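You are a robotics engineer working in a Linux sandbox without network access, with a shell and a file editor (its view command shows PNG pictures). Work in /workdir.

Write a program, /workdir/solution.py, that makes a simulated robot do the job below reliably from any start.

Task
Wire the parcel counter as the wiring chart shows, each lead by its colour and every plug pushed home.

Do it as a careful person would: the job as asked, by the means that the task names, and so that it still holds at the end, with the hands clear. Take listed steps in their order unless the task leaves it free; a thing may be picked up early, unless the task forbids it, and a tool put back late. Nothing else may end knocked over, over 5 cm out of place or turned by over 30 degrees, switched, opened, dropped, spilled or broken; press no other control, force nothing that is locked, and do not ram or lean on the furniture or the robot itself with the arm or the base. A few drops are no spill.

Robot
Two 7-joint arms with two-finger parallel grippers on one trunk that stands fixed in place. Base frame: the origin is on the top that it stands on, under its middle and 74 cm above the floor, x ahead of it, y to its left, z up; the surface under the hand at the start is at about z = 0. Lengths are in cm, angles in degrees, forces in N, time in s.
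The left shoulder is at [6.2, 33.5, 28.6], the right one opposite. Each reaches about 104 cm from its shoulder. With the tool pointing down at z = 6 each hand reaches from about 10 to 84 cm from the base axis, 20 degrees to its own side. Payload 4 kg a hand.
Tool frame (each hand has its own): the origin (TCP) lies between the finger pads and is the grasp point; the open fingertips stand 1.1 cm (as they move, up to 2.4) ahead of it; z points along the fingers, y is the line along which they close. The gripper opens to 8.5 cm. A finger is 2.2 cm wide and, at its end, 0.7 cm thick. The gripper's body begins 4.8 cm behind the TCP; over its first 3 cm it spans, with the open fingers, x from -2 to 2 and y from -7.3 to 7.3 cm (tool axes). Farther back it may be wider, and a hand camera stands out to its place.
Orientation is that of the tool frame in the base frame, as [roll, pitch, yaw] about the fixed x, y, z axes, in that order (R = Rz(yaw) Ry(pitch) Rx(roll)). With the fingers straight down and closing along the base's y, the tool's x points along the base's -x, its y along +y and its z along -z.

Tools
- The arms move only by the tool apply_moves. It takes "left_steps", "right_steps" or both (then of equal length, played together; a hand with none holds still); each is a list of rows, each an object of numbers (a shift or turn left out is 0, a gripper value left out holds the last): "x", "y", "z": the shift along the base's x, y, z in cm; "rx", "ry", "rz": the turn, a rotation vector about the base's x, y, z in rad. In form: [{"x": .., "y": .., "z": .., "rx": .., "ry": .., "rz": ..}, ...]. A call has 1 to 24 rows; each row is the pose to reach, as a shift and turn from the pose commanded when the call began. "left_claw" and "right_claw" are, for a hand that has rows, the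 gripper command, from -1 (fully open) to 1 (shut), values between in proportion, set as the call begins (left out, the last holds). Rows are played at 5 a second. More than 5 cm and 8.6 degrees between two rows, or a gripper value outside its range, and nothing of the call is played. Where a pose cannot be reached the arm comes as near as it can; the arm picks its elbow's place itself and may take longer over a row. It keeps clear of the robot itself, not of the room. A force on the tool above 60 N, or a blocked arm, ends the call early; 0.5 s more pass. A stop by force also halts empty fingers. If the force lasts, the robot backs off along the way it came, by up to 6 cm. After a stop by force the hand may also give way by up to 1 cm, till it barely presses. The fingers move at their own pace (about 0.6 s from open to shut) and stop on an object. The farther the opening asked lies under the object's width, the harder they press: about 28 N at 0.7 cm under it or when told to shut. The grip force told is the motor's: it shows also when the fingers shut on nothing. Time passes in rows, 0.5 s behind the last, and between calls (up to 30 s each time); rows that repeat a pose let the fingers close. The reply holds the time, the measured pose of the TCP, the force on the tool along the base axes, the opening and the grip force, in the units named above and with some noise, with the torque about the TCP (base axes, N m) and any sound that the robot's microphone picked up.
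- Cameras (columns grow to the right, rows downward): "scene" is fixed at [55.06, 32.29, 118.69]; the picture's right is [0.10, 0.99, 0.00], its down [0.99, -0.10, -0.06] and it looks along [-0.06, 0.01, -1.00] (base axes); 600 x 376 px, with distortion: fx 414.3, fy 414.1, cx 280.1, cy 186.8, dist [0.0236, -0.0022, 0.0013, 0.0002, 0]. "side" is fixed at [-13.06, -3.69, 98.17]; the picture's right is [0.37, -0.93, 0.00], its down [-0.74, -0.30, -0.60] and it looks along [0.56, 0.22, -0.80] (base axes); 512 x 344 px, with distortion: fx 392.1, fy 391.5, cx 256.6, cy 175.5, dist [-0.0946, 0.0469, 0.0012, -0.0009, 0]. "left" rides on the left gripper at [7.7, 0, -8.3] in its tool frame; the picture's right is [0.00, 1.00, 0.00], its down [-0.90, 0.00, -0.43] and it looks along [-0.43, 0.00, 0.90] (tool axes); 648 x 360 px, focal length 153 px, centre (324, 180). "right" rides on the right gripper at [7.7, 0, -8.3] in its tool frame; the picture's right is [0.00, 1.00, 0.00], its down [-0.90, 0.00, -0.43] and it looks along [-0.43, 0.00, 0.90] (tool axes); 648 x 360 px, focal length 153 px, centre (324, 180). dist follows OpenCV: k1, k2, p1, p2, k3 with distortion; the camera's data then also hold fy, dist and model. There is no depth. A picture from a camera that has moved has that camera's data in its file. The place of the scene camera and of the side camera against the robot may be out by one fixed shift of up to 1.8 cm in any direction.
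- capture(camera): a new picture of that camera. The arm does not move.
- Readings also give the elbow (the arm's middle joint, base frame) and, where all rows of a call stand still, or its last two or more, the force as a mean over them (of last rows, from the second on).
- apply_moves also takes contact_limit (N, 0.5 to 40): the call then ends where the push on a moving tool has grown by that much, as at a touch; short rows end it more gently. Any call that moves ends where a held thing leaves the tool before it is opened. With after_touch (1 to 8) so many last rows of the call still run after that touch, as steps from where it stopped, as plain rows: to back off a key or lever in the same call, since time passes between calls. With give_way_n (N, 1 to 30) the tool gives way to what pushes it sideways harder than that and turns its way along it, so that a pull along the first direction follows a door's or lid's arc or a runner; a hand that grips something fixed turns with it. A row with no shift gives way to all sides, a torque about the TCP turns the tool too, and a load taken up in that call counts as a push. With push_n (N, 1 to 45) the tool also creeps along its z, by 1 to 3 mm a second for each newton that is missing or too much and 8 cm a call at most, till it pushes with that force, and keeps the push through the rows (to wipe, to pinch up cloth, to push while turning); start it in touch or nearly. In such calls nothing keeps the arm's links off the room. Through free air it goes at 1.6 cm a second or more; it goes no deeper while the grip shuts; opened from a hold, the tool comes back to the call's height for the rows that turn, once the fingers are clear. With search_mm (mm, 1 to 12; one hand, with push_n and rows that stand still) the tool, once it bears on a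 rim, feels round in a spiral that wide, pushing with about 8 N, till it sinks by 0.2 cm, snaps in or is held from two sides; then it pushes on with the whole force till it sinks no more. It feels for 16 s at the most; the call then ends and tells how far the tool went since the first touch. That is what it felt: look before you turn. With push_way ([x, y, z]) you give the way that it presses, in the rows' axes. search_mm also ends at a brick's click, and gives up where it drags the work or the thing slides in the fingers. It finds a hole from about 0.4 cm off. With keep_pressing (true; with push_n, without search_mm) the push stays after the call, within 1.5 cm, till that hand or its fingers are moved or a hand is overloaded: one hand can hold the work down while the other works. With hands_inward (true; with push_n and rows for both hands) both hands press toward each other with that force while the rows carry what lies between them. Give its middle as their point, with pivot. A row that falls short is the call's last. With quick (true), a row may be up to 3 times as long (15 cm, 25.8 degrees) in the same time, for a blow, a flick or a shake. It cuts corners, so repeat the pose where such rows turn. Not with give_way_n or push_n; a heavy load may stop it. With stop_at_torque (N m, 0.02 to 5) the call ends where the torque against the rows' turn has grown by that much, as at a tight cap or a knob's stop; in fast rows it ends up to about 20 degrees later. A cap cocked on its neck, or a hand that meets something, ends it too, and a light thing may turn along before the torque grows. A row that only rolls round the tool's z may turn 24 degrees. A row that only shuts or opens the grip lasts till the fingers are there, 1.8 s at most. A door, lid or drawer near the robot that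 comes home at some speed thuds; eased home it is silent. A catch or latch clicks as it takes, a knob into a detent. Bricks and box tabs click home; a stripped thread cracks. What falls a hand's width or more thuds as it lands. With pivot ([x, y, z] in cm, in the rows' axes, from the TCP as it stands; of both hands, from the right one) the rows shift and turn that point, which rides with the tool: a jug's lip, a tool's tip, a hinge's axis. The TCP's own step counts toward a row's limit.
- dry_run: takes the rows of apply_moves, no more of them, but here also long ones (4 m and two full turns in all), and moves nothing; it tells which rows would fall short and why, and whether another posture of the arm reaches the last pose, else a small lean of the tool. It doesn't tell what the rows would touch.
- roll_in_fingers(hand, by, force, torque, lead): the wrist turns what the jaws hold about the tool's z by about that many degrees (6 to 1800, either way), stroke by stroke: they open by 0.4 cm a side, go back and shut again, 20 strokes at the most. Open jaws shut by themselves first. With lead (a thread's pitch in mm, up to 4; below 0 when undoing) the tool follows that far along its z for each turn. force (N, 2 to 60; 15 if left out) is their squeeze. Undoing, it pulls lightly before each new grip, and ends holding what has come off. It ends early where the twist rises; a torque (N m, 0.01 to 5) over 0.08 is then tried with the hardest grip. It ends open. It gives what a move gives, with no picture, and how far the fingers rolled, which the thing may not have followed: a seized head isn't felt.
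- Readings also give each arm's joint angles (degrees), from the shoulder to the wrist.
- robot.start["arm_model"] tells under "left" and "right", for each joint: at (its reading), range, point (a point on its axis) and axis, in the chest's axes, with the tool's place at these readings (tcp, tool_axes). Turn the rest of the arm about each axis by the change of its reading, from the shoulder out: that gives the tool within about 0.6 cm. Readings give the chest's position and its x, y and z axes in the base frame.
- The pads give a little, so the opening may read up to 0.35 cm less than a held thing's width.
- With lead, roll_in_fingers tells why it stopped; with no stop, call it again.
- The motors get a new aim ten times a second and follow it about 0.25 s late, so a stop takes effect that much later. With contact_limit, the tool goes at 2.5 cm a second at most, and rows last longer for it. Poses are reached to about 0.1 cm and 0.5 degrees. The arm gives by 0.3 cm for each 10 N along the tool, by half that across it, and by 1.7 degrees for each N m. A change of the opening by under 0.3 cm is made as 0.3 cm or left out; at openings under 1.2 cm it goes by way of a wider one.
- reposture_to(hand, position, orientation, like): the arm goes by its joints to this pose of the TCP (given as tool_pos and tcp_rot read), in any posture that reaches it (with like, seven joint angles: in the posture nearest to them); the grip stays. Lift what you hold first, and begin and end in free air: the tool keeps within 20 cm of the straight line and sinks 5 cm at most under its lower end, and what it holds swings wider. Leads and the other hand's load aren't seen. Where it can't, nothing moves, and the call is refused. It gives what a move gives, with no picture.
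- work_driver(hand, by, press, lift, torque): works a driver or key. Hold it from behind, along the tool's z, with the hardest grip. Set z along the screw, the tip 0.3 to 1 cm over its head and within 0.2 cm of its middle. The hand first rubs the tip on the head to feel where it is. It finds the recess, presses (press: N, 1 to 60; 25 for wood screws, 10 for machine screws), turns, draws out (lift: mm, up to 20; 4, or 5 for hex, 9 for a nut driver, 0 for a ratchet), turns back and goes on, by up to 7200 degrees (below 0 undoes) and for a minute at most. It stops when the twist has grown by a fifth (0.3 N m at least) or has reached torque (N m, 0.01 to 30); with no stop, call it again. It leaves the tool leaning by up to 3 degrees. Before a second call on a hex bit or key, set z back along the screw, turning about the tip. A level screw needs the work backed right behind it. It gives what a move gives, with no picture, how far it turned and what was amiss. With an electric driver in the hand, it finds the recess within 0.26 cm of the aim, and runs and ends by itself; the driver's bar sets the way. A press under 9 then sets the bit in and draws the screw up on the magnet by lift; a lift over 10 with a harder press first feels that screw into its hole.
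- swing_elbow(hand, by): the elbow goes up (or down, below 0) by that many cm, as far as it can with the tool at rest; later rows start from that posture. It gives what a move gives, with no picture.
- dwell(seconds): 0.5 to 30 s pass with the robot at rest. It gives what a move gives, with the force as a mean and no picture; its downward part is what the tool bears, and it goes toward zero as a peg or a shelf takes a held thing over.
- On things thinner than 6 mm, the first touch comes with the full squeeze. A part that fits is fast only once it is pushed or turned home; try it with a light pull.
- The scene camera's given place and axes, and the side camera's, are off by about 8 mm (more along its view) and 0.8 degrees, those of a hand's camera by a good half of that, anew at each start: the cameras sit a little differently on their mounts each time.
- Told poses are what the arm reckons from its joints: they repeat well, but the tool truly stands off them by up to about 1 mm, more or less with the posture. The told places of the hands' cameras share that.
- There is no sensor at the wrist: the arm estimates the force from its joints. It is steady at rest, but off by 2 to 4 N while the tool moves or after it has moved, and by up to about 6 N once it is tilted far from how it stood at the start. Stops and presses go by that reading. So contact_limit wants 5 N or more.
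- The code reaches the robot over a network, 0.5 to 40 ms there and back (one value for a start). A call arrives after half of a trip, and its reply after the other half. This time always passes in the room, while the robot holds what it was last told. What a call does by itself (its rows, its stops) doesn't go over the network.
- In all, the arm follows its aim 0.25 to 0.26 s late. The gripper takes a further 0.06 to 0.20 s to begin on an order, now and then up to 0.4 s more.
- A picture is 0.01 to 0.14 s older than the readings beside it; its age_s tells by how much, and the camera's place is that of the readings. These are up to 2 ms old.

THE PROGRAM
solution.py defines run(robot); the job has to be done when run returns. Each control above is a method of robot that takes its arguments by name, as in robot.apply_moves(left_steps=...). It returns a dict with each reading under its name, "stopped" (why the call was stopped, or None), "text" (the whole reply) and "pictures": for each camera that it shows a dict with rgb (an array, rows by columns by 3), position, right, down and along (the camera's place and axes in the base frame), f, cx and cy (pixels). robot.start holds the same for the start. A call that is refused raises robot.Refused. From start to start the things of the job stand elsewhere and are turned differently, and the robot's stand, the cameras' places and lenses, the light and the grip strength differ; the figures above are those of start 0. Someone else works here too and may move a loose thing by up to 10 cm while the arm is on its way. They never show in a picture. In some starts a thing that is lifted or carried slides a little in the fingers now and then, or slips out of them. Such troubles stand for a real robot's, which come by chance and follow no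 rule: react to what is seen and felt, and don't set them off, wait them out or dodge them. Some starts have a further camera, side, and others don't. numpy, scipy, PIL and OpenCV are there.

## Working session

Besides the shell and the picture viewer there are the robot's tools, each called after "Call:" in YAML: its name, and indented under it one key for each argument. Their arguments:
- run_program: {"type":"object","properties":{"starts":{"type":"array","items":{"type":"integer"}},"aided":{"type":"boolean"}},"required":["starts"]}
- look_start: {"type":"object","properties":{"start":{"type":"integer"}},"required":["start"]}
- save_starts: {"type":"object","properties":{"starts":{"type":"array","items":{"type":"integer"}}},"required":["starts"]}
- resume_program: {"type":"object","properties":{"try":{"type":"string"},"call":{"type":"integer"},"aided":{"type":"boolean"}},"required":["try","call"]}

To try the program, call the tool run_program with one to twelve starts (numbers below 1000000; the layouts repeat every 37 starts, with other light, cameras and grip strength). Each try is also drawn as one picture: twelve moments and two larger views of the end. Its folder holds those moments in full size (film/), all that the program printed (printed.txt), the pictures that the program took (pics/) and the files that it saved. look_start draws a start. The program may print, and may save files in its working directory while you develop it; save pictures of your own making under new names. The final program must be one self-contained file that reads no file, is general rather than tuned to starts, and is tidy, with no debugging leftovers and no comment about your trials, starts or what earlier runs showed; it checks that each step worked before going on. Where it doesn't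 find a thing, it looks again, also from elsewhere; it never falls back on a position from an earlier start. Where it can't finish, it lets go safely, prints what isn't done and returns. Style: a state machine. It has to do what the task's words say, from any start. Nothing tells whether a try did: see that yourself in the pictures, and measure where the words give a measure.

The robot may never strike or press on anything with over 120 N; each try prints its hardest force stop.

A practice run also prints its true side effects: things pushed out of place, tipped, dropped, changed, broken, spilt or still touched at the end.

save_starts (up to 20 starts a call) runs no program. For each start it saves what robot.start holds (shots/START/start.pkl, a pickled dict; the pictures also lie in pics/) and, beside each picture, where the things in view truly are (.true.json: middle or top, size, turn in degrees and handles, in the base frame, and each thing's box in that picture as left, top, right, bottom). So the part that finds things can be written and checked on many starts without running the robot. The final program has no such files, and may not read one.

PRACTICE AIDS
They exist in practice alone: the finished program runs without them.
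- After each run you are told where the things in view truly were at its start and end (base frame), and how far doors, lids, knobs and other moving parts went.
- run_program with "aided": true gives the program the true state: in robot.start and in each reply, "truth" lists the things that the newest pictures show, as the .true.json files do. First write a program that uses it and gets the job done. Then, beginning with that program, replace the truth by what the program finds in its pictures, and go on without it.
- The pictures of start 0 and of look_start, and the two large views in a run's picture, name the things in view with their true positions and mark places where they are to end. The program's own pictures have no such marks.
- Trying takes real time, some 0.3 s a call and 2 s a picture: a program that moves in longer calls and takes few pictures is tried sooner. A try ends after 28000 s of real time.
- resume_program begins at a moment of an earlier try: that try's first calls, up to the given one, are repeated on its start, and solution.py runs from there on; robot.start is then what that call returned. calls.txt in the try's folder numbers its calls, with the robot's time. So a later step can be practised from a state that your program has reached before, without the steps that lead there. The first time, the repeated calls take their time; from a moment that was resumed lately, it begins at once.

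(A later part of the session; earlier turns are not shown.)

View /workdir/v/a.png

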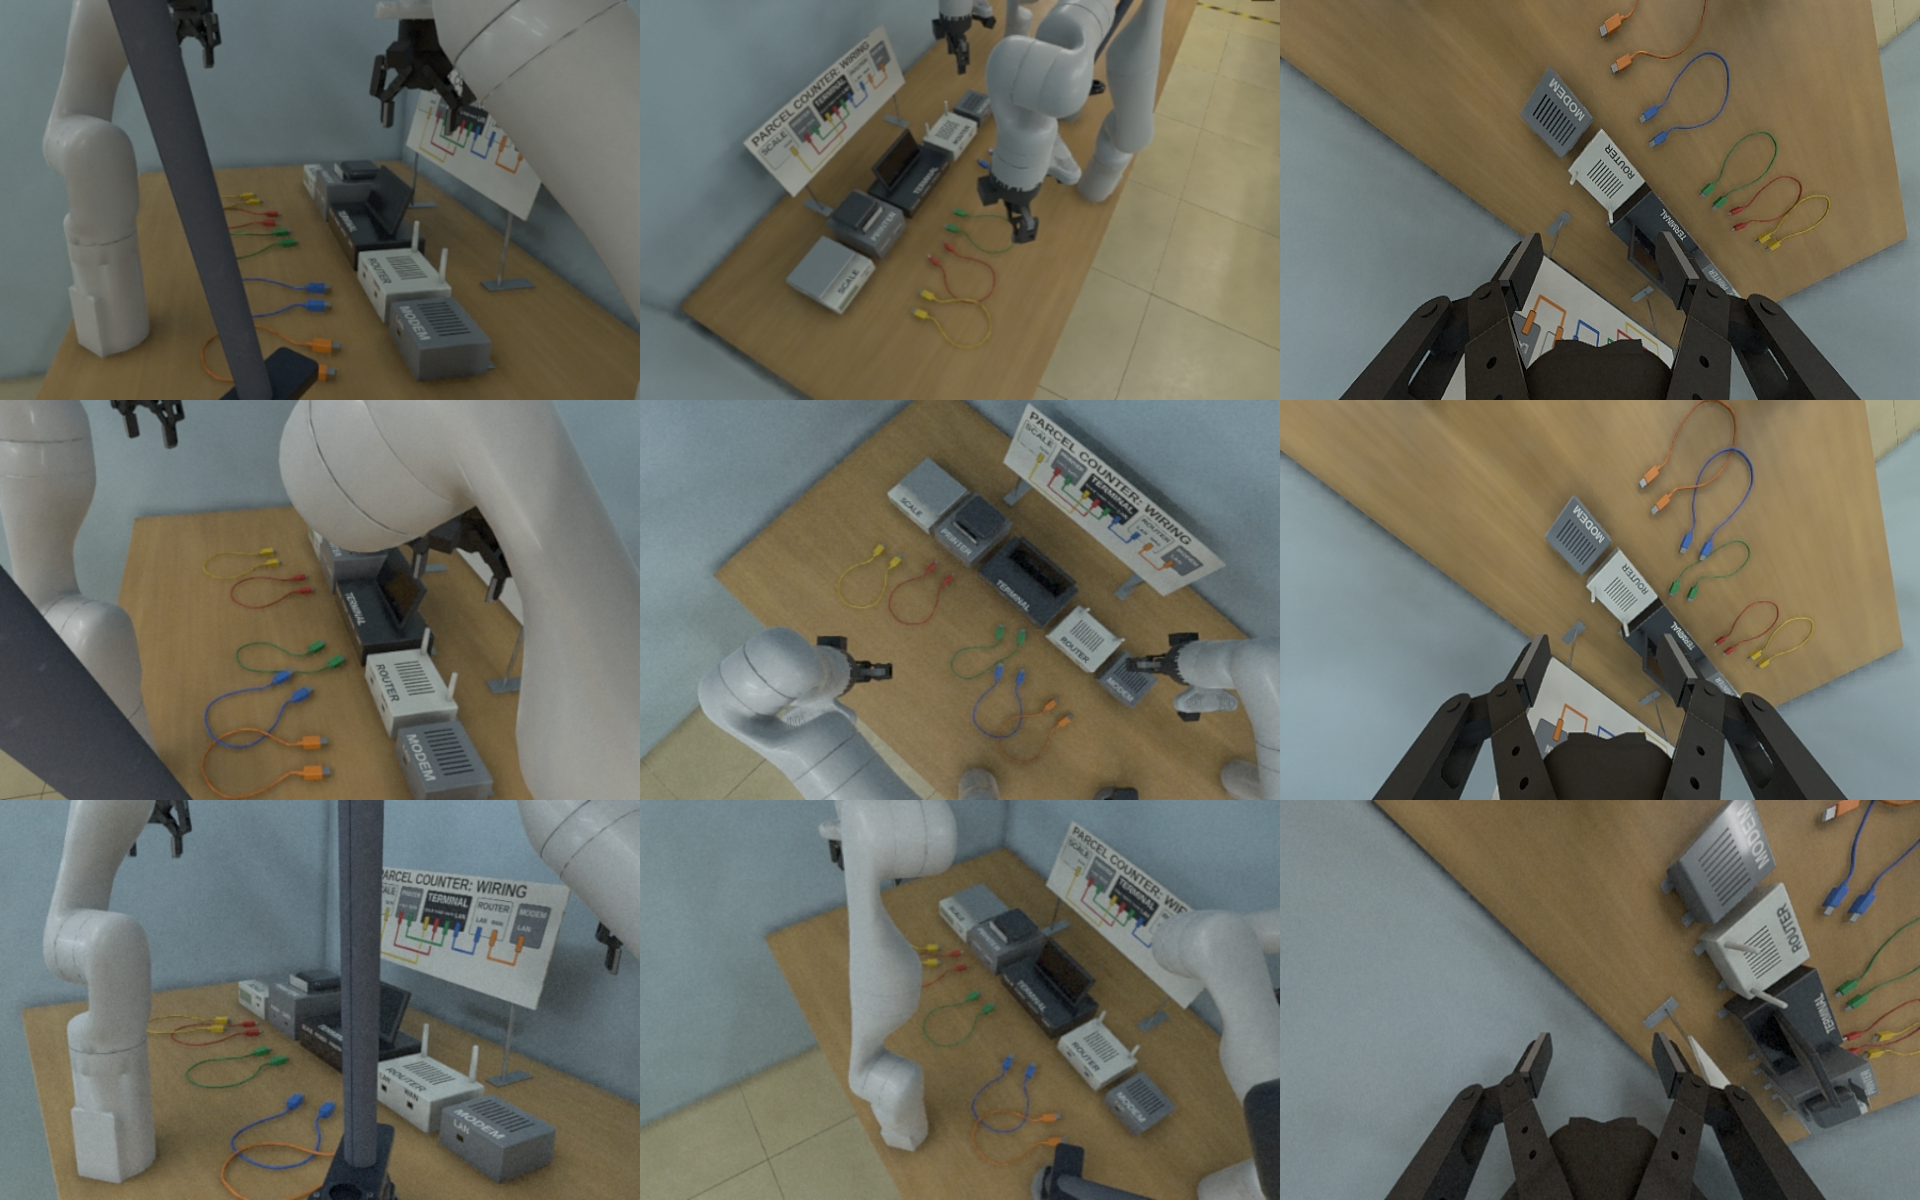

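```bash
cd /workdir && wc -l src/*.py && cat mk.sh && cat src/1_base.py
```

```text
  156 src/1_base.py
  475 src/2_vision.py
  323 src/3_arm.py
  584 src/4_job.py
   44 src/9_dev.py
 1582 total
#!/bin/sh
# usage: mk.sh [final]
cd /workdir; cat src/1_base.py src/2_vision.py src/3_arm.py src/4_job.py > core.py
if [ "$1" = final ]; then cp core.py solution.py; else cat core.py src/9_dev.py > solution.py; fi
python3 -c "import ast;ast.parse(open('/workdir/solution.py').read())"
"""Wire the parcel counter as its chart shows.

Lengths are in cm and angles in degrees. Unless said otherwise, poses are in the counter's frame:
its origin is on the desk under the middle of the terminal's front, x points into the devices,
y runs along the row toward the scale and z is up. A plug's frame has its origin in the middle of
the body's front face, with x along the nose.
"""
from collections import Counter, namedtuple
from itertools import product

import cv2
import numpy as np
from scipy.ndimage import map_coordinates
from scipy.optimize import least_squares
from scipy.spatial import ConvexHull
from scipy.spatial.transform import Rotation

# ---------------------------------------------------------------- the shapes of the things

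Kind = namedtuple("Kind", "width height nose hole round")
DATA = Kind(1.8, 1.2, 0.9, (1.25, 0.5), False)
POWER = Kind(1.3, 1.3, 1.0, (0.58, 0.58), True)
LAN = Kind(1.6, 1.4, 1.3, (1.22, 0.85), False)
BODY_LENGTH = 2.8
BOOT_LENGTH = 0.8
CABLE_LENGTH = 35.0

# The sockets in the order in which the chart draws them; the terminal's have a light rim.
Socket = namedtuple("Socket", "name y kind rimmed")
SOCKETS = (
    Socket("scale DATA", 31.0, DATA, False),
    Socket("printer POWER", 22.3, POWER, False),
    Socket("printer DATA", 16.7, DATA, False),
    Socket("terminal SCALE", 7.8, DATA, True),
    Socket("terminal POWER", 2.6, POWER, True),
    Socket("terminal PRINTER", -2.6, DATA, True),
    Socket("terminal LAN", -7.8, LAN, True),
    Socket("router LAN", -17.3, LAN, False),
    Socket("router WAN", -23.7, LAN, False),
    Socket("modem LAN", -34.0, LAN, False),
)
SOCKET_HEIGHT = 3.0

# Level patches (shade, height, x from, x to, y from, y to): the devices' tops, then bare desk.
DEVICES = (("white", 6, 0, 5, 29, 42), ("grey", 10, 0, 5, 14, 25), ("black", 6, 1, 13, -10, 10),
           ("white", 6, 1, 10, -27, -14), ("grey", 6, 1, 9, -39, -31))
BARE_DESK = (("wood", 0, -16, -2, 0, 42), ("wood", 0, -16, -2, -42, 0), ("wood", 0, 0, 12, -52, -44),
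             ("wood", 0, 0, 12, 48, 56), ("wood", 0, 17, 23, -40, -14))

# Chromaticities (see chroma) in a picture that is balanced so that the desk has the colour WOOD.
WOOD = np.array([130.0, 96.0, 52.0])
LEAD_TINTS = {"yellow": (0.113, 0.367), "red": (0.42, 0.26), "green": (-0.31, 0.09),
              "blue": (-0.136, -0.286), "orange": (0.31, 0.375)}
TINTS = {**LEAD_TINTS, "wood": (0.117, 0.21), "plain": (0.04, 0.04)}
CABLE_SHARES = {"yellow": 0.45, "red": 0.4, "green": 0.22, "blue": 0.2, "orange": 0.5}    # a thin cable has so much

FULL_GAP = 8.5
FINGERTIP = 2.41      # how far the tips of the nearly shut fingers stand ahead of the TCP
PAD_HALF = 1.1        # half a finger's width
JAW_PLAY = 0.9        # how much wider than a plug the fingers open around it
PUSH_FORCE = 30.0
ARM_STIFFNESS = 18.0  # N for each cm that the tool lags behind its aim in a level push
HOME_WITHIN = 0.4     # how far out of its socket a plug that has just been pushed home may seem to be
STAYS_WITHIN = 0.2    # and how much farther out it may seem later on
MOST_SKEW = 1.5       # a plug that is turned more than this in its socket has been tugged loose
CARRY_HEIGHT = 5.5    # of a plug's axis: clear of the plugs that are already in

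# Ways to hold a plug for pushing it in, the best first: where along it the pads' middle is, and their tilt.
GRIPS = ((-1.6, 8), (-1.6, 16), (-1.9, 4), (-1.7, 0), (-2.3, 0), (-1.5, 24), (-2.1, -4), (-1.4, 30), (-1.3, 36))


class Trouble(Exception):
    """A step did not go as it should."""


# ---------------------------------------------------------------- geometry

class Pose:
    """A place p with axes R."""

    def __init__(self, p=(0, 0, 0), R=np.eye(3)):
        self.p, self.R = np.array(p, float), np.array(R, float)

    def __mul__(self, other):
        return Pose(self.apply(other.p), self.R @ other.R)

    def apply(self, points):
        return np.asarray(points, float) @ self.R.T + self.p

    def inverse(self):
        return Pose(-self.R.T @ self.p, self.R.T)

    def moved(self, x=0.0, y=0.0, z=0.0):
        return Pose(self.p + (x, y, z), self.R)

    def raised_to(self, z):
        return self.moved(z=max(z - self.p[2], 0.0))

    def way_to(self, other):
        """The shift and the rotation vector (rad) that lead to the other pose."""
        return other.p - self.p, Rotation.from_matrix(other.R @ self.R.T).as_rotvec()

    @property
    def heading(self):
        """Where a plug's nose points, or a tool's camera looks, seen from above."""
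        return np.degrees(np.arctan2(-self.R[0, 1], self.R[1, 1]))


def turned(axes, angles):
    return Rotation.from_euler(axes, angles, degrees=True).as_matrix()


def level(x, y, z, heading=0.0):
    return Pose((x, y, z), turned("z", heading))


def tool_at(x, y, z, heading=0.0, tilt=0.0, roll=0.0):
    """The tool pointing down, its fingers tilted toward the heading and rolled about it."""
    return Pose((x, y, z), turned("ZXY", (heading, roll, 180 - tilt)))


def small_pose(numbers):
    """The pose of a shift and a rotation vector."""
    return Pose(numbers[:3], Rotation.from_rotvec(numbers[3:6]).as_matrix())


def steps_along(poses, stride=4.0, turn=7.0):
    """Evenly spaced poses from the first pose (left out) through all the others."""
    steps = []
    for a, b in zip(poses, poses[1:]):
        shift, rotation = a.way_to(b)
        count = int(max(np.linalg.norm(shift) / stride, np.degrees(np.linalg.norm(rotation)) / turn)) + 1
        steps += [Pose(a.p + shift * part, Rotation.from_rotvec(rotation * part).as_matrix() @ a.R)
                  for part in np.arange(1, count + 1) / count]
    return steps


def lattice(xs, ys, zs):
    """The points of a grid; an axis given as a single number is dropped."""
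    axes = [np.asarray(values, float) for values in (xs, ys, zs)]
    points = np.stack(np.meshgrid(*axes, indexing="ij"), -1)
    return points.reshape([len(axis) for axis in axes if axis.ndim] + [3])


def ramp(value, zero, one):
    return np.clip((value - zero) / (one - zero), 0, 1)


def seat_of(socket):
    """The pose of a plug that is home in this socket."""
    return level(0, socket.y, SOCKET_HEIGHT)


CAMERA_MOUNT = Pose((7.7, 0, -8.3), turned("zy", (90, -25.48)))
```

```bash
cd /workdir && cat src/3_arm.py
```

```text
# ---------------------------------------------------------------- the arms

Plan = namedtuple("Plan", "ease option approach postures")
EASY = 0.6            # a plan with this much room to every limit is taken without looking further
WRIST = (0, 0, -31)   # the middle of the wrist, in the tool's frame

# In the base frame: points on the trunk's post and head, and on the outside of its foot and of the bracket on that.
TRUNK = np.vstack([np.linspace((-1, 0, 11), (-18, 0, 76), 12), lattice(-11, (-6, 0, 6), 83)])
TRUNK_FOOT = np.vstack([lattice(np.linspace(-7, 7.2, 9), (-2.8, 0, 2.8), (9.2, 11.2)).reshape(-1, 3)]
                       + [level(0, 0, 0, turn).apply([(5.4, 0, 0), (5.4, 0, 2), (4, 0, 4), (4, 0, 7)])
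                          for turn in range(0, 360, 20)])

# Points on the edges of the nearly shut gripper and of its camera, in the tool's frame.
GRIPPER_PROFILE = np.array([(1.1, 2.1, 2.4), (1.1, 2.7, 0), (1.4, 3.2, -2), (2, 5, -4.5), (2, 6, -6),
                            (2.6, 6.5, -8), (3.8, 4, -10), (4, 4, -18)])
GRIPPER_EDGE = np.linspace(GRIPPER_PROFILE[:-1], GRIPPER_PROFILE[1:], 5).reshape(-1, 3)
HAND = np.vstack([GRIPPER_EDGE * (x, y, 1) for x, y in product((1, -1), repeat=2)]
                 + [lattice((6, 10), (-2.3, 2.3), (-7.5, -10)).reshape(-1, 3)])
HAND_FACES = ConvexHull(HAND).equations


def hand_is_clear(pose):
    """Whether the hand keeps off the devices at this pose, also with its fingers open around a plug."""
    x, y, z = pose.apply(HAND * (1, 1.12, 1)).T
    return not any(np.any((y > y0 - 2) & (y < y1 + 2) & ((x > -0.15) & (z < top + 0.8) | (x > 4) & (z < 19)))
                   for _, top, _, _, y0, y1 in DEVICES)


def route(start, goal):
    """Waypoints from one pose to another that pass over the leads and keep off the devices."""
    shift, rotation = start.way_to(goal)
    near = np.linalg.norm(shift[:2]) < 4 and np.linalg.norm(rotation) < 0.6
    for height in (0, 9, 15, 23)[0 if near else 1:]:
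        way = [start.raised_to(height), goal.raised_to(height), goal]
        if all(map(hand_is_clear, steps_along(way[:2], 2))):
            break
    return [pose for pose, before in zip(way[:2], (start, goal)) if pose.p[2] > before.p[2] + 0.3] + [goal]


class Arm:
    """One arm with its gripper and camera: what it reads, where it can go, and moving it there."""

    def __init__(self, cell, side):
        self.cell, self.side = cell, side
        self.model = {key: np.array(value, float) for key, value in cell.robot.start["arm_model"][side].items()}
        self.mount = CAMERA_MOUNT
        self.calibrated = False
        self.chance = np.random.default_rng(0)
        self.aim = self.base_pose    # the pose last commanded, from which a call's rows count

    # readings

    def read(self, name):
        return np.array(self.cell.readings[f"{self.side}_{name}"], float)

    @property
    def base_pose(self):
        return Pose(self.read("tool_pos"), turned("xyz", self.read("tcp_rot")))

    @property
    def pose(self):
        return self.cell.counter.inverse() * self.base_pose

    @property
    def gap(self):
        return float(self.read("finger_gap"))

    @property
    def holds_something(self):
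        return self.gap > 0.9

    @property
    def posture(self):
        return self.read("joint angles")[None]

    @property
    def shoulder(self):
        return self.forward(self.posture)[0][0, 1]

    @property
    def other(self):
        return next(arm for arm in self.cell.arms if arm is not self)

    def look(self):
        picture = self.cell.robot.capture(camera=self.side)["pictures"][self.side]
        tool = Pose(self.pose.p, self.cell.counter.R.T @ told_camera(picture).R @ CAMERA_MOUNT.R.T)
        return View(picture, tool * self.mount, tool, self.gap)

    # kinematics, for many postures at once

    def forward(self, postures):
        """Points on the joints' axes with the TCP as the last, the joints' axes and the tool's axes."""
        start = self.cell.robot.start
        chest = self.cell.counter.inverse() * Pose(start["chest position"], np.transpose(start["chest axes"]))
        axes_now, origin = np.tile(chest.R, (len(postures), 1, 1)), chest.p
        points, axes = [], []
        turns = np.radians(postures - self.model["at"]).T
        for point, axis, turn in zip(self.model["point"], self.model["axis"], turns):
            points.append(axes_now @ point + origin)
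            axes.append(axes_now @ axis)
            axes_now = axes_now @ Rotation.from_rotvec(np.outer(turn, axis)).as_matrix()
            origin = points[-1] - axes_now @ point
        points.append(axes_now @ self.model["tcp"] + origin)
        return np.stack(points, 1), np.stack(axes, 1), axes_now @ self.model["tool_axes"].T

    def solve(self, postures, pose, rounds):
        """The postures that the least joint motion leads to at this pose, and whether they reach it."""
        for _ in range(rounds):
            points, axes, tool_axes = self.forward(postures)
            effect = np.concatenate([np.cross(axes, points[:, -1:] - points[:, :-1]) / 30, axes], 2)
            turn = Rotation.from_matrix(pose.R @ tool_axes.transpose(0, 2, 1)).as_rotvec()
            miss = np.hstack([(pose.p - points[:, -1]) / 30, turn])
            normal = effect.transpose(0, 2, 1) @ effect + 1e-4 * np.eye(6)
            change = np.degrees(effect @ np.linalg.solve(normal, miss[..., None]))[..., 0]
            postures = postures + change / np.maximum(np.abs(change).max(1, keepdims=True) / 25, 1)
        return postures, np.linalg.norm(miss, axis=1) < 0.01

    def limbs(self, postures):
        """Points along the upper arm, the forearm and the hand."""
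        joints = self.forward(postures)[0][:, [1, 3, 5, 7]]
        return np.concatenate([joints[:, :-1] + part * np.diff(joints, axis=1) for part in (0.25, 0.5, 0.75, 1)], 1)

    def ease(self, postures, obstacles):
        """How much room each posture has to its nearest limit: 0 is none, 1 is ample."""
        low, high = self.model["range"].T
        limbs = self.limbs(postures)
        x, y, z = np.moveaxis(limbs, 2, 0)
        trunk, other_arm = (np.linalg.norm(limbs[:, :, None] - points, axis=3).min((1, 2)) for points in obstacles)
        side_wall = max(self.shoulder[1] + 3, 52)
        rooms = [(np.minimum(postures - low, high - postures) / (20, 15, 20, 6, 20, 10, 20)).min(1),
                 (postures[:, 3] - 8) / 20,                         # a nearly straight elbow
                 0.5 + np.abs(postures[:, 5]) / 30,                 # a nearly straight wrist
                 (z[:, -3] - 22) / 15,                              # a low elbow
                 (side_wall - y.max(1)) / 4,
                 (side_wall - 4 - y[:, -1]) / 4,                    # the hand is wider than the arm
                 (np.where(z > 46, 29, 18) - x).min(1) / 4,         # the chart and the wall behind it
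                 np.max([-9 - x, y + 40, 62 - z], 0).min(1) / 4,    # the shelves
                 (trunk - 8) / 4,
                 (other_arm - 14.5) / 4]
        return np.minimum(np.min(rooms, 0), 1)

    def obstacles(self):
        """Points on the trunk and points on the other arm."""
        return self.cell.counter.inverse().apply(TRUNK), self.other.limbs(self.other.posture)[0]

    def clears_trunk(self, pose):
        """Whether the hand keeps off the trunk's foot at this pose."""
        foot = (self.cell.counter * pose).inverse().apply(TRUNK_FOOT)
        return (foot @ HAND_FACES[:, :3].T + HAND_FACES[:, 3]).max(1).min() > 0.8

    def follow(self, postures, poses):
        """The postures after going through these poses, and the least ease on the way."""
        obstacles = self.obstacles()
        first = self.ease(postures, obstacles)
        least = np.ones(len(postures))
        for count, pose in enumerate(steps_along(poses, 5, 10)):
            postures, reached = self.solve(postures, pose, 3)
            ease = np.where(reached & self.clears_trunk(pose), self.ease(postures, obstacles), -9)
            getting_out = (ease > first) & (count < 3)
            least = np.where(getting_out, least, np.minimum(least, ease))
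            if least.max() <= 0:
                break
        return postures, np.minimum(least, ease)

    # planning

    def within_reach(self, poses):
        shoulder = self.shoulder
        return all(24 < np.linalg.norm(pose.apply(WRIST) - shoulder) < 73.2 and self.clears_trunk(pose)
                   for pose in poses)

    def free_air_near(self, pose):
        """High poses near this one, at which the arm can change its posture."""
        shoulder, other_arm = self.shoulder[:2], self.obstacles()[1][:, :2]
        for y in np.linspace(pose.p[1], 0, 8):
            out = np.array([min(pose.p[0], -6), y]) - shoulder
            out *= np.clip(np.linalg.norm(out), 34, 55) / np.linalg.norm(out)
            if np.linalg.norm(other_arm - shoulder - out, axis=1).min() > 22:
                break
        return [tool_at(*(shoulder + out), 28, pose.heading + turn) for turn in (0, 40, -40)] + [pose.raised_to(28)]

    def plan_straight(self, option, poses):
        way = route(self.pose, poses[0])
        ease = self.follow(self.posture, [self.pose] + way + poses[1:])[1][0]
        if ease > 0 and "fall short" in self.cell.ask("dry_run", **self.rows(way + poses[1:]))["text"]:
            ease = 0
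        return Plan(ease, option, way, ())

    def plan_with_new_posture(self, option, poses):
        places = self.free_air_near(self.pose)
        here = next((pose for pose in places if self.plan_straight(0, [pose]).ease > 0.1), places[0])
        there = self.free_air_near(poses[0])[0]
        start = self.follow(self.posture, [self.pose] + route(self.pose, here))[0]
        start = np.clip(self.solve(start, here, 10)[0], *self.model["range"].T)
        seeds = self.chance.uniform(*self.model["range"].T, (400, 7))
        postures, reached = self.solve(seeds, there, 30)
        obstacles = self.obstacles()
        postures = (postures + 180) % 360 - 180
        postures = postures[reached & (self.ease(postures, obstacles) > 0.3)]
        way = route(there, poses[0])
        if not len(postures):
            return Plan(-1, option, way, ())
        eases = self.follow(postures, [there] + way + poses[1:])[1]
        for part in np.linspace(0.1, 1, 19):
            passing = start + part * (postures - start)
            height = self.forward(passing)[0][:, -1, 2]
            eases = np.min([eases, 2 * self.ease(passing, obstacles), (height - 20) / 3], 0)
        elbow_height = self.forward(postures)[0][:, 3, 2]
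        variety = self.chance.uniform(0, 0.1 * min(self.cell.setbacks, 4), len(postures))
        best = np.argmax(eases + elbow_height / 100 - np.abs(postures - start).sum(1) / 3000 + variety)
        return Plan(eases[best], option, way, (here, postures[best]))

    def plan(self, options):
        """A plan for the first of these lists of poses that the arm follows easily, or the easiest."""
        usable = [(index, poses) for index, poses in enumerate(options) if self.within_reach(poses)]
        plans = []
        for planner, count in ((self.plan_straight, 16), (self.plan_with_new_posture, 5)):
            for index, poses in usable[:count]:
                plans.append(planner(index, poses))
                if plans[-1].ease >= EASY:
                    return plans[-1]
        best = max(plans, key=lambda plan: plan.ease - 0.15 * bool(plan.postures), default=None)
        return best if best and best.ease > 0.05 else None

    # moving

    def begin(self, plan, gap=None):
        """Go to the first pose of the planned option."""
        if plan.postures:
            here, goal = plan.postures
            self.move(*route(self.pose, here))
            start = self.posture[0]
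            for posture in np.linspace(start, goal, int(np.abs(goal - start).max() / 60) + 2)[1:]:
                points, _, tool_axes = self.forward(posture[None])
                pose = self.cell.counter * Pose(points[0, -1], tool_axes[0])
                self.cell.call("reposture_to", hand=self.side, position=pose.p.tolist(), like=posture.tolist(),
                               orientation=Rotation.from_matrix(pose.R).as_euler("xyz", degrees=True).tolist())
                self.aim = self.base_pose if self.cell.readings["stopped"] else pose
                self.cell.expect_no_stop()
        self.move(*plan.approach, gap=gap, rest=1)

    def visit(self, poses, gap=None):
        """Go to the first of these poses that the arm can take; tells whether there was one."""
        plan = self.plan([[pose] for pose in poses])
        if plan:
            self.begin(plan, gap)
        return bool(plan)

    def rows(self, steps):
        """These poses as the rows of a call."""
        shifts = [np.ravel(self.aim.way_to(self.cell.counter * step)).tolist() for step in steps]
        return {f"{self.side}_steps": [dict(zip(("x", "y", "z", "rx", "ry", "rz"), shift)) for shift in shifts]}

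    def play(self, steps, gap=None, **options):
        """One call with these poses as its rows."""
        if gap is not None:
            options[f"{self.side}_claw"] = float(np.clip(1 - 2 * gap / FULL_GAP, -1, 1))
        reply = self.cell.call("apply_moves", **self.rows(steps), **options)
        cut_short = reply["stopped"] or "search_mm" in options or "out of reach" in reply["text"]
        self.aim = self.base_pose if cut_short else self.cell.counter * steps[-1]

    def distance_to(self, pose):
        """How far the tool is from this pose; a degree counts as 0.15 cm."""
        shift, rotation = self.pose.way_to(pose)
        return max(np.linalg.norm(shift), 0.15 * np.degrees(np.linalg.norm(rotation)))

    def move(self, *poses, gap=None, stride=4.0, rest=0, **options):
        """Go through these poses in free air, and take out what is left to the last of them."""
        steps = steps_along((self.pose,) + poses, stride) + [poses[-1]] * rest
        for first in range(0, len(steps), 20):
            self.play(steps[first:first + 20], gap, **options)
            self.cell.expect_no_stop()
        if self.distance_to(poses[-1]) > 0.14:
            self.aim = self.base_pose
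            if self.distance_to(poses[-1]) > 1.5:
                raise Trouble(f"the {self.side} arm fell short of its goal")
            self.play(steps_along([self.pose, poses[-1], poses[-1]]), **options)
            self.cell.expect_no_stop()

    def set_gap(self, gap):
        self.play([self.pose] * 4, gap)

    def park(self):
        """Take the hand up and out to its own side, if it is over the work."""
        x, y, _ = self.pose.p
        if x > 22 or abs(y) > 55:
            return
        shoulder = self.shoulder
        outward = np.sign(shoulder[1] - self.other.shoulder[1])
        wrist_turn = self.pose.heading - np.degrees(np.arctan2(y - shoulder[1], x - shoulder[0]))
        self.visit([tool_at(*level(*shoulder, outward * swing).apply((29, 0, 0))[:2], 42, outward * swing + wrist_turn)
                    for swing in (45, 30, 15, 0, -15, -30)])


class Cell:
    """The robot, its latest readings and where the counter stands in its base frame."""

    def __init__(self, robot):
        self.robot = robot
        self.readings = robot.start
        self.counter = Pose()
        self.setbacks = 0
        self.popped = False    # whether a plug has been heard to come out
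        self.arms = [Arm(self, "left"), Arm(self, "right")]

    def ask(self, name, **arguments):
        try:
            return getattr(self.robot, name)(**arguments)
        except self.robot.Refused as refusal:
            raise Trouble(f"{name} was refused: {refusal}") from refusal

    def call(self, name, **arguments):
        self.readings = self.ask(name, **arguments)
        self.popped |= self.heard("pop")
        return self.readings

    def expect_no_stop(self):
        if self.readings["stopped"]:
            raise Trouble(self.readings["stopped"])

    def heard(self, *sounds):
        return any(line.startswith("heard") and sound in line
                   for line in self.readings["text"].splitlines() for sound in sounds)
```

```bash
cd /workdir && sed -n 1,300p src/4_job.py
```

```text
# ---------------------------------------------------------------- handling a plug

def grip_pose(plug_pose, along, tilt, floor):
    """The tool's pose with the pads' middle so far along a plug and their lowest edge at floor."""
    tool = tool_at(0, 0, 0, plug_pose.heading, tilt)
    height = floor - tool.apply(lattice((-PAD_HALF, PAD_HALF), 0, FINGERTIP))[:, 2].min()
    aim = plug_pose.apply((along, 0, 0))
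    ahead = (aim[2] - height) / tool.R[2, 2]
    return tool.moved(*(aim - ahead * tool.R[:, 2]))


def hold_of(tool, plug_pose):
    """A plug's pose in the tool's frame once the fingers have centred it and squared it up."""
    seen = tool.inverse() * plug_pose
    return Pose(seen.p * (1, 0, 1), turned("y", np.degrees(np.arctan2(-seen.R[2, 0], seen.R[0, 0]))))


def believed(view, expected, seen, across):
    """A held plug's pose: as seen, in so far as that is too far from the expected one to be a mistake."""
    middles = [pose.apply((-BODY_LENGTH / 2, 0, 0)) - view.camera.p for pose in (expected, seen.pose)]
    depths = np.linalg.norm(middles, axis=1)
    tip = np.degrees(expected.way_to(seen.pose)[1] @ expected.R[:, 1])
    if np.linalg.norm(np.cross(*middles)) / depths[0] > across or abs(depths[0] - depths[1]) > 0.8 or abs(tip) > 10:
        return seen.pose
    return expected if seen.kind.round else expected * Pose(R=turned("y", tip * ramp(abs(tip), 4, 10)))


def in_front_of(socket):
    """The pose of a held plug at which the hand's camera sees the socket over it."""
    return seat_of(socket).moved(x=-socket.kind.nose - 1.5, z=-0.3)


def carry_path(start, goal, turn_side):
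    """The poses of a plug from where it lies to its goal; a half turn goes by turn_side."""
    heading = (start.heading - 45 * turn_side + 180) % 360 - 180 + 45 * turn_side
    lifted = start.raised_to(CARRY_HEIGHT)
    drawn_back = lifted.moved(x=min(-6 - lifted.p[0], 0))
    above = goal.moved(x=min(-4 - goal.p[0], 0)).raised_to(CARRY_HEIGHT)
    halfway = level(*(drawn_back.p + above.p) / 2, heading / 2)
    return [lifted, drawn_back, halfway.moved(x=-abs(heading) / 45), above, goal]


def rake_path(plug, spot, swerve, tilt, turn):
    """The tool's poses for coming down beyond a plug and drawing it over the desk, roughly toward a spot."""
    way = (spot - centre_of(plug))[:2]
    frame = level(*centre_of(plug), np.degrees(np.arctan2(-way[1], -way[0])) + swerve)
    corners = plug.pose.apply(np.vstack([body_corners(plug.kind), (plug.kind.nose, 0, 0)]))
    beyond = frame.inverse().apply(corners)[:, 0].max() + 1.7 + abs(tilt) / 60
    start = grip_pose(frame * level(beyond, 0, 0, turn), 0, tilt, 0.3)
    return [start.moved(z=4), start, start.moved(*-frame.R[:, 0] * min(np.linalg.norm(way) + 1, 12))]


def cable_course(end, other_end):
    """Roughly how the first half of a lead runs, seen from above, with its plugs at these poses."""
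    t = np.linspace(0, 1, 80)[:, None]
    for bulge in range(2, 40, 2):
        a, b = (pose.apply(lattice(-BODY_LENGTH - BOOT_LENGTH - np.array([0, bulge]), 0, 0))[:, :2]
                for pose in (end, other_end))
        course = (1 - t) ** 3 * a[0] + 3 * t * (1 - t) ** 2 * a[1] + 3 * t ** 2 * (1 - t) * b[1] + t ** 3 * b[0]
        if np.linalg.norm(np.diff(course, axis=0), axis=1).sum() > CABLE_LENGTH:
            break
    return np.vstack([end.p[:2], course[:len(t) // 2]])


def burial(course, plug):
    """How badly a cable on this course would be in the way of gripping a plug, from 0 to 1."""
    return ramp(np.linalg.norm(course - centre_of(plug)[:2], axis=1).min(), 5.5, 1.5) ** 2


def calibration_poses(y, size):
    """Poses that show one part of the desk with the wrist turned about each of its axes."""
    return [tool_at(x, y + size * aside, z, *(size * np.array(angles))) for x, aside, z, *angles in (
        (-6, 0, 18, 0, 0, 0), (-8, 8, 18, -40, 0, 0), (-6, 3, 21, -10, 0, 22), (-3, 0, 19, 0, 28, 0),
        (-6, -3, 21, 10, 0, -22), (-8, -8, 18, 40, 0, 0), (-12, 0, 18, 0, -15, 0), (-7, 5, 24, 25, 10, 0),
        (-7, -5, 15, -25, 10, 0))]


# ---------------------------------------------------------------- the job

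TRIES_PER_SOCKET = 14
MOST_SETBACKS = 50


class Job:
    """The state machine: each state is a method that returns the next state, or None at the end."""

    def __init__(self, robot):
        self.cell = Cell(robot)
        self.arm = self.cell.arms[0]
        self.surveyed = False
        self.wiring = {}            # socket: the colour that the chart gives it
        self.snapped = set()        # sockets into which a plug has been pushed all the way
        self.filled = {}            # of those, the ones whose plug was then seen home: how deep it seemed
        self.unchecked = set()      # sockets that have to be looked at before going on
        self.audited = True         # whether all were looked at since a lead was last handled
        self.tries = Counter()      # by socket or by the name of a step
        self.gripped = Counter()    # by socket: when its plug was last gripped
        self.socket = None          # the socket in work,
        self.plug = None            # the plug that is meant for it,
        self.views = []             # and the views that showed this plug, the widest first
        self.keep_off = None        # if the plug is only to be set aside: the cable course to keep it off
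        self.stroke = []            # the tool's poses for gripping or raking the plug
        self.after_grip = None      # the state that follows a good grip
        self.spot = None            # where to lay the plug if it has to be gripped afresh
        self.hold = None            # the held plug's pose in the tool's frame
        self.hold_seen = None       # and how the camera saw that pose
        self.seat = None            # the plug's pose when home, as seen from close by

    def run(self):
        state = self.locate_counter
        while state:
            try:
                state = state()
            except (Trouble, ValueError, cv2.error) as trouble:    # the last two: a fit that has no solution
                print(f"{state.__name__}: {trouble}")
                self.cell.setbacks += 1
                given_up = self.cell.setbacks > MOST_SETBACKS
                state = None if state == self.finish else self.finish if given_up else self.recover
        missing = [socket.name for socket in SOCKETS if socket not in self.filled]
        print("Not done, no plug is home in: " + ", ".join(missing) if missing else "Every plug is home.")

    def attempt(self, step):
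        """Count an attempt at a step; tells how many came before."""
        self.tries[step] += 1
        return self.tries[step] - 1

    def mate_of(self, socket):
        """The socket at the other end of the same lead."""
        return next(other for other in SOCKETS if other != socket and self.wiring[other] == self.wiring[socket])

    def arm_for(self, *ys):
        """The arm that best reaches these places along the row."""
        def strain(arm):
            x, y, _ = arm.shoulder
            behind_the_row = 100 * (x > -15)
            return max(np.hypot(x + 8, y - place) for place in ys) + behind_the_row - 6 * (arm is self.arm)
        return min(self.cell.arms, key=strain)

    def use(self, arm):
        """Work with this arm from now on; tells whether its camera is calibrated."""
        if arm is not self.arm:
            self.arm.park()
            self.arm = arm
        return arm.calibrated

    def next_step(self):
        if not self.arm.calibrated:
            return self.calibrate_camera
        if not self.surveyed:
            return self.survey_sockets
        if not self.wiring:
            return self.read_chart
        if self.cell.popped:
            self.unchecked.update(self.filled)
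            self.cell.popped = False
        if self.unchecked:
            self.socket = min(self.unchecked, key=lambda socket: abs(socket.y - self.arm.pose.p[1]))
            near = abs(self.socket.y - self.arm.pose.p[1]) < 2
            return self.check_socket if near or self.use(self.arm_for(self.socket.y)) else self.next_step
        return self.choose_plug

    # getting to know the place

    def locate_counter(self):
        pictures = list(self.cell.robot.start["pictures"].values())
        for turn in (40, -80, 0):
            counter = find_counter([View(picture, told_camera(picture)) for picture in pictures])
            if counter:
                self.cell.counter = counter
                self.arm = self.arm_for(SOCKETS[-1].y)
                self.arm.other.park()
                return self.next_step
            for arm in self.cell.arms:
                arm.play(steps_along([arm.pose, arm.pose * level(0, 0, 0, turn)]), contact_limit=10)
            pictures += [self.cell.robot.capture(camera=name)["pictures"][name] for name in ("scene", "left", "right")]
        print("The counter was not found.")
        return None

    def calibrate_camera(self):
        """Find how this hand's camera truly sits, from views of the desk with the wrist turned."""
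        attempt = self.attempt(("calibrate", self.arm.side))
        x, y, _ = self.arm.shoulder
        places = sorted(range(-24, 25, 6), key=lambda place: abs(np.hypot(x + 6, y - place) - 46) + abs(place) / 9)
        choices = [(place, size) for size in (1, 0.7) for place in places[attempt:attempt + 3]]
        plan = self.arm.plan([calibration_poses(*choice) for choice in choices])
        if attempt > 3 or not plan:
            print(f"The {self.arm.side} camera could not be calibrated.")
            return self.finish
        self.arm.begin(plan, FULL_GAP)
        views = []
        for pose in calibration_poses(*choices[plan.option]):
            self.arm.move(pose, rest=2)
            views.append(self.arm.look())
        error = mount_error(views, choices[plan.option][0])
        if error:
            self.arm.mount, self.arm.calibrated = self.arm.mount * error, True
        return self.next_step

    def survey_sockets(self):
        """Look along the devices' fronts and fix the counter's pose by its sockets."""
        attempt = self.attempt("survey")
        views = []
        for y in np.arange(-26, 27, 10.4) + 2.5 * attempt:
            poses = [tool_at(-7, y, 9 + attempt, 0, tilt) for tilt in (28, 18, 8)]
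            if np.linalg.norm((poses[0].p - self.arm.shoulder)[:2]) < 68 and self.arm.visit(poses, FULL_GAP):
                views.append(self.arm.look())
        error = counter_error(views) if views else None
        if error:
            self.cell.counter, self.surveyed = self.cell.counter * error, True
        elif attempt >= 2:
            print("The sockets were not found.")
            return self.finish
        return self.next_step

    def read_chart(self):
        own_side = np.sign(self.arm.shoulder[1])
        for x, y, z in ((9, 4, 36), (12, 0, 32), (6, 10, 32), (12, -4, 38)):
            if self.arm.visit([tool_at(x, own_side * y, z, 0, tilt) for tilt in (45, 35)], FULL_GAP):
                self.wiring = chart_colours(self.arm.look())
                if self.wiring:
                    return self.next_step
        print("The chart could not be read.")
        return self.finish

    # picking a plug

    def choose_plug(self):
        """Look over the desk and pick the plug that is best taken next."""
        wanted = [socket for socket in SOCKETS if socket not in self.filled and self.tries[socket] < TRIES_PER_SOCKET]
        if not wanted:
            return self.audit
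        y = min(wanted[-1].y + 12, np.mean([wanted[-1].y, self.mate_of(wanted[-1]).y]) + 6)
        if not self.use(self.arm_for(y)):
            return self.next_step
        for count, (x, aside, z) in enumerate(((-8, 0, 20), (-8, 14, 20), (-8, -14, 20), (-16, 0, 28), (-5, 0, 14))):
            poses = [tool_at(x, np.clip(y + aside, -28, 28) * part, z, 0, tilt)
                     for part in (1, 0.7, 0.4) for tilt in (0, 15)]
            if self.arm.visit(poses, 3):
                self.views = [self.arm.look()]
                if self.pick_from(self.match_plugs(wanted), wanted, whole_leads=count < 3):
                    ready = self.use(self.arm_for(self.plug.pose.p[1], self.socket.y))
                    return self.inspect_plug if ready else self.next_step
        print(f"No loose {self.wiring[wanted[-1]]} plug was found for {wanted[-1].name}.")
        self.tries[wanted[-1]] += TRIES_PER_SOCKET // 3
        self.unchecked |= {wanted[-1], self.mate_of(wanted[-1])}
        return self.next_step

    def match_plugs(self, wanted):
        """The loose plugs in view, by the sockets that they are meant for."""
        plugs = {}
        for colour in dict.fromkeys(self.wiring[socket] for socket in wanted):
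            free = [socket for socket in SOCKETS if self.wiring[socket] == colour and socket not in self.filled]
            ends = loose_plugs(self.views[0], colour, free[0].kind, self.filled)[:len(free)]
            if len(ends) == 1:
                free.sort(key=lambda socket: abs(socket.y - ends[0].pose.p[1]))
            leftward = sum(end.pose.R[:, 1] for end in ends) + np.array([0, 1, 0])
            plugs.update(zip(free, sorted(ends, key=lambda end: -centre_of(end) @ leftward)))
        return plugs

    def pick_from(self, plugs, wanted, whole_leads):
        """Pick the plug whose cable harms the others least, or one that is in its way; tells if there is one."""
        view, choices = self.views[0], []
        for socket, plug in plugs.items():
            mate = self.mate_of(socket)
            if socket not in wanted or whole_leads and mate not in plugs and mate not in self.filled:
                continue
            course = cable_course(seat_of(socket), plugs[mate].pose if mate in plugs else seat_of(mate))
            harm = {other: burial(course, victim) for other, victim in plugs.items() if other != socket}
            for other in harm.keys() - {mate}:
                may_be_on_top = self.gripped[other] >= max(self.gripped[socket], self.gripped[mate])
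                if may_be_on_top and rests_on(view, plugs[other], plug.colour):
                    harm[other] = max(harm[other], 0.6)
            out_of_sight = max(abs(socket.y - view.camera.p[1]) - 19, 0)
            stubborn = self.tries[socket] * max(self.tries[socket], 4) / 8
            cost = (6 * sum(harm.values()) + out_of_sight + stubborn + 0.5 * (mate in plugs)
                    - plug.pose.p[0] / 12 + socket.y / 15)
            choices.append((cost, socket, course, harm))
        if not choices:
            return False
        _, self.socket, course, harm = min(choices, key=lambda choice: choice[0])
        self.keep_off = None
        for other in sorted(harm, key=harm.get, reverse=True):
            if harm[other] > 0.45 and not self.attempt(("set aside", other)):
                self.socket, self.keep_off = other, course
                break
        self.plug = plugs[self.socket]
        return True

    def inspect_plug(self):
        """Look at the chosen plug from close by."""
        plug = self.plug
        self.attempt(self.socket)
        x, y, _ = centre_of(plug)
        poses = [tool_at(min(x, -4), y, 0, heading, tilt, roll) * Pose((0, 0, -back))
                 for heading in (plug.pose.heading, 0) for roll in (0, 15, -15, 30, -30)
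                 for tilt in (0, 15, -12, 30) for back in (8, 13)]
        if not self.arm.visit([pose for pose in poses if hand_is_clear(pose)], plug.kind.width + JAW_PLAY):
            raise Trouble(f"the {plug.colour} plug is out of reach")
        view = self.arm.look()
        self.views.append(view)
```

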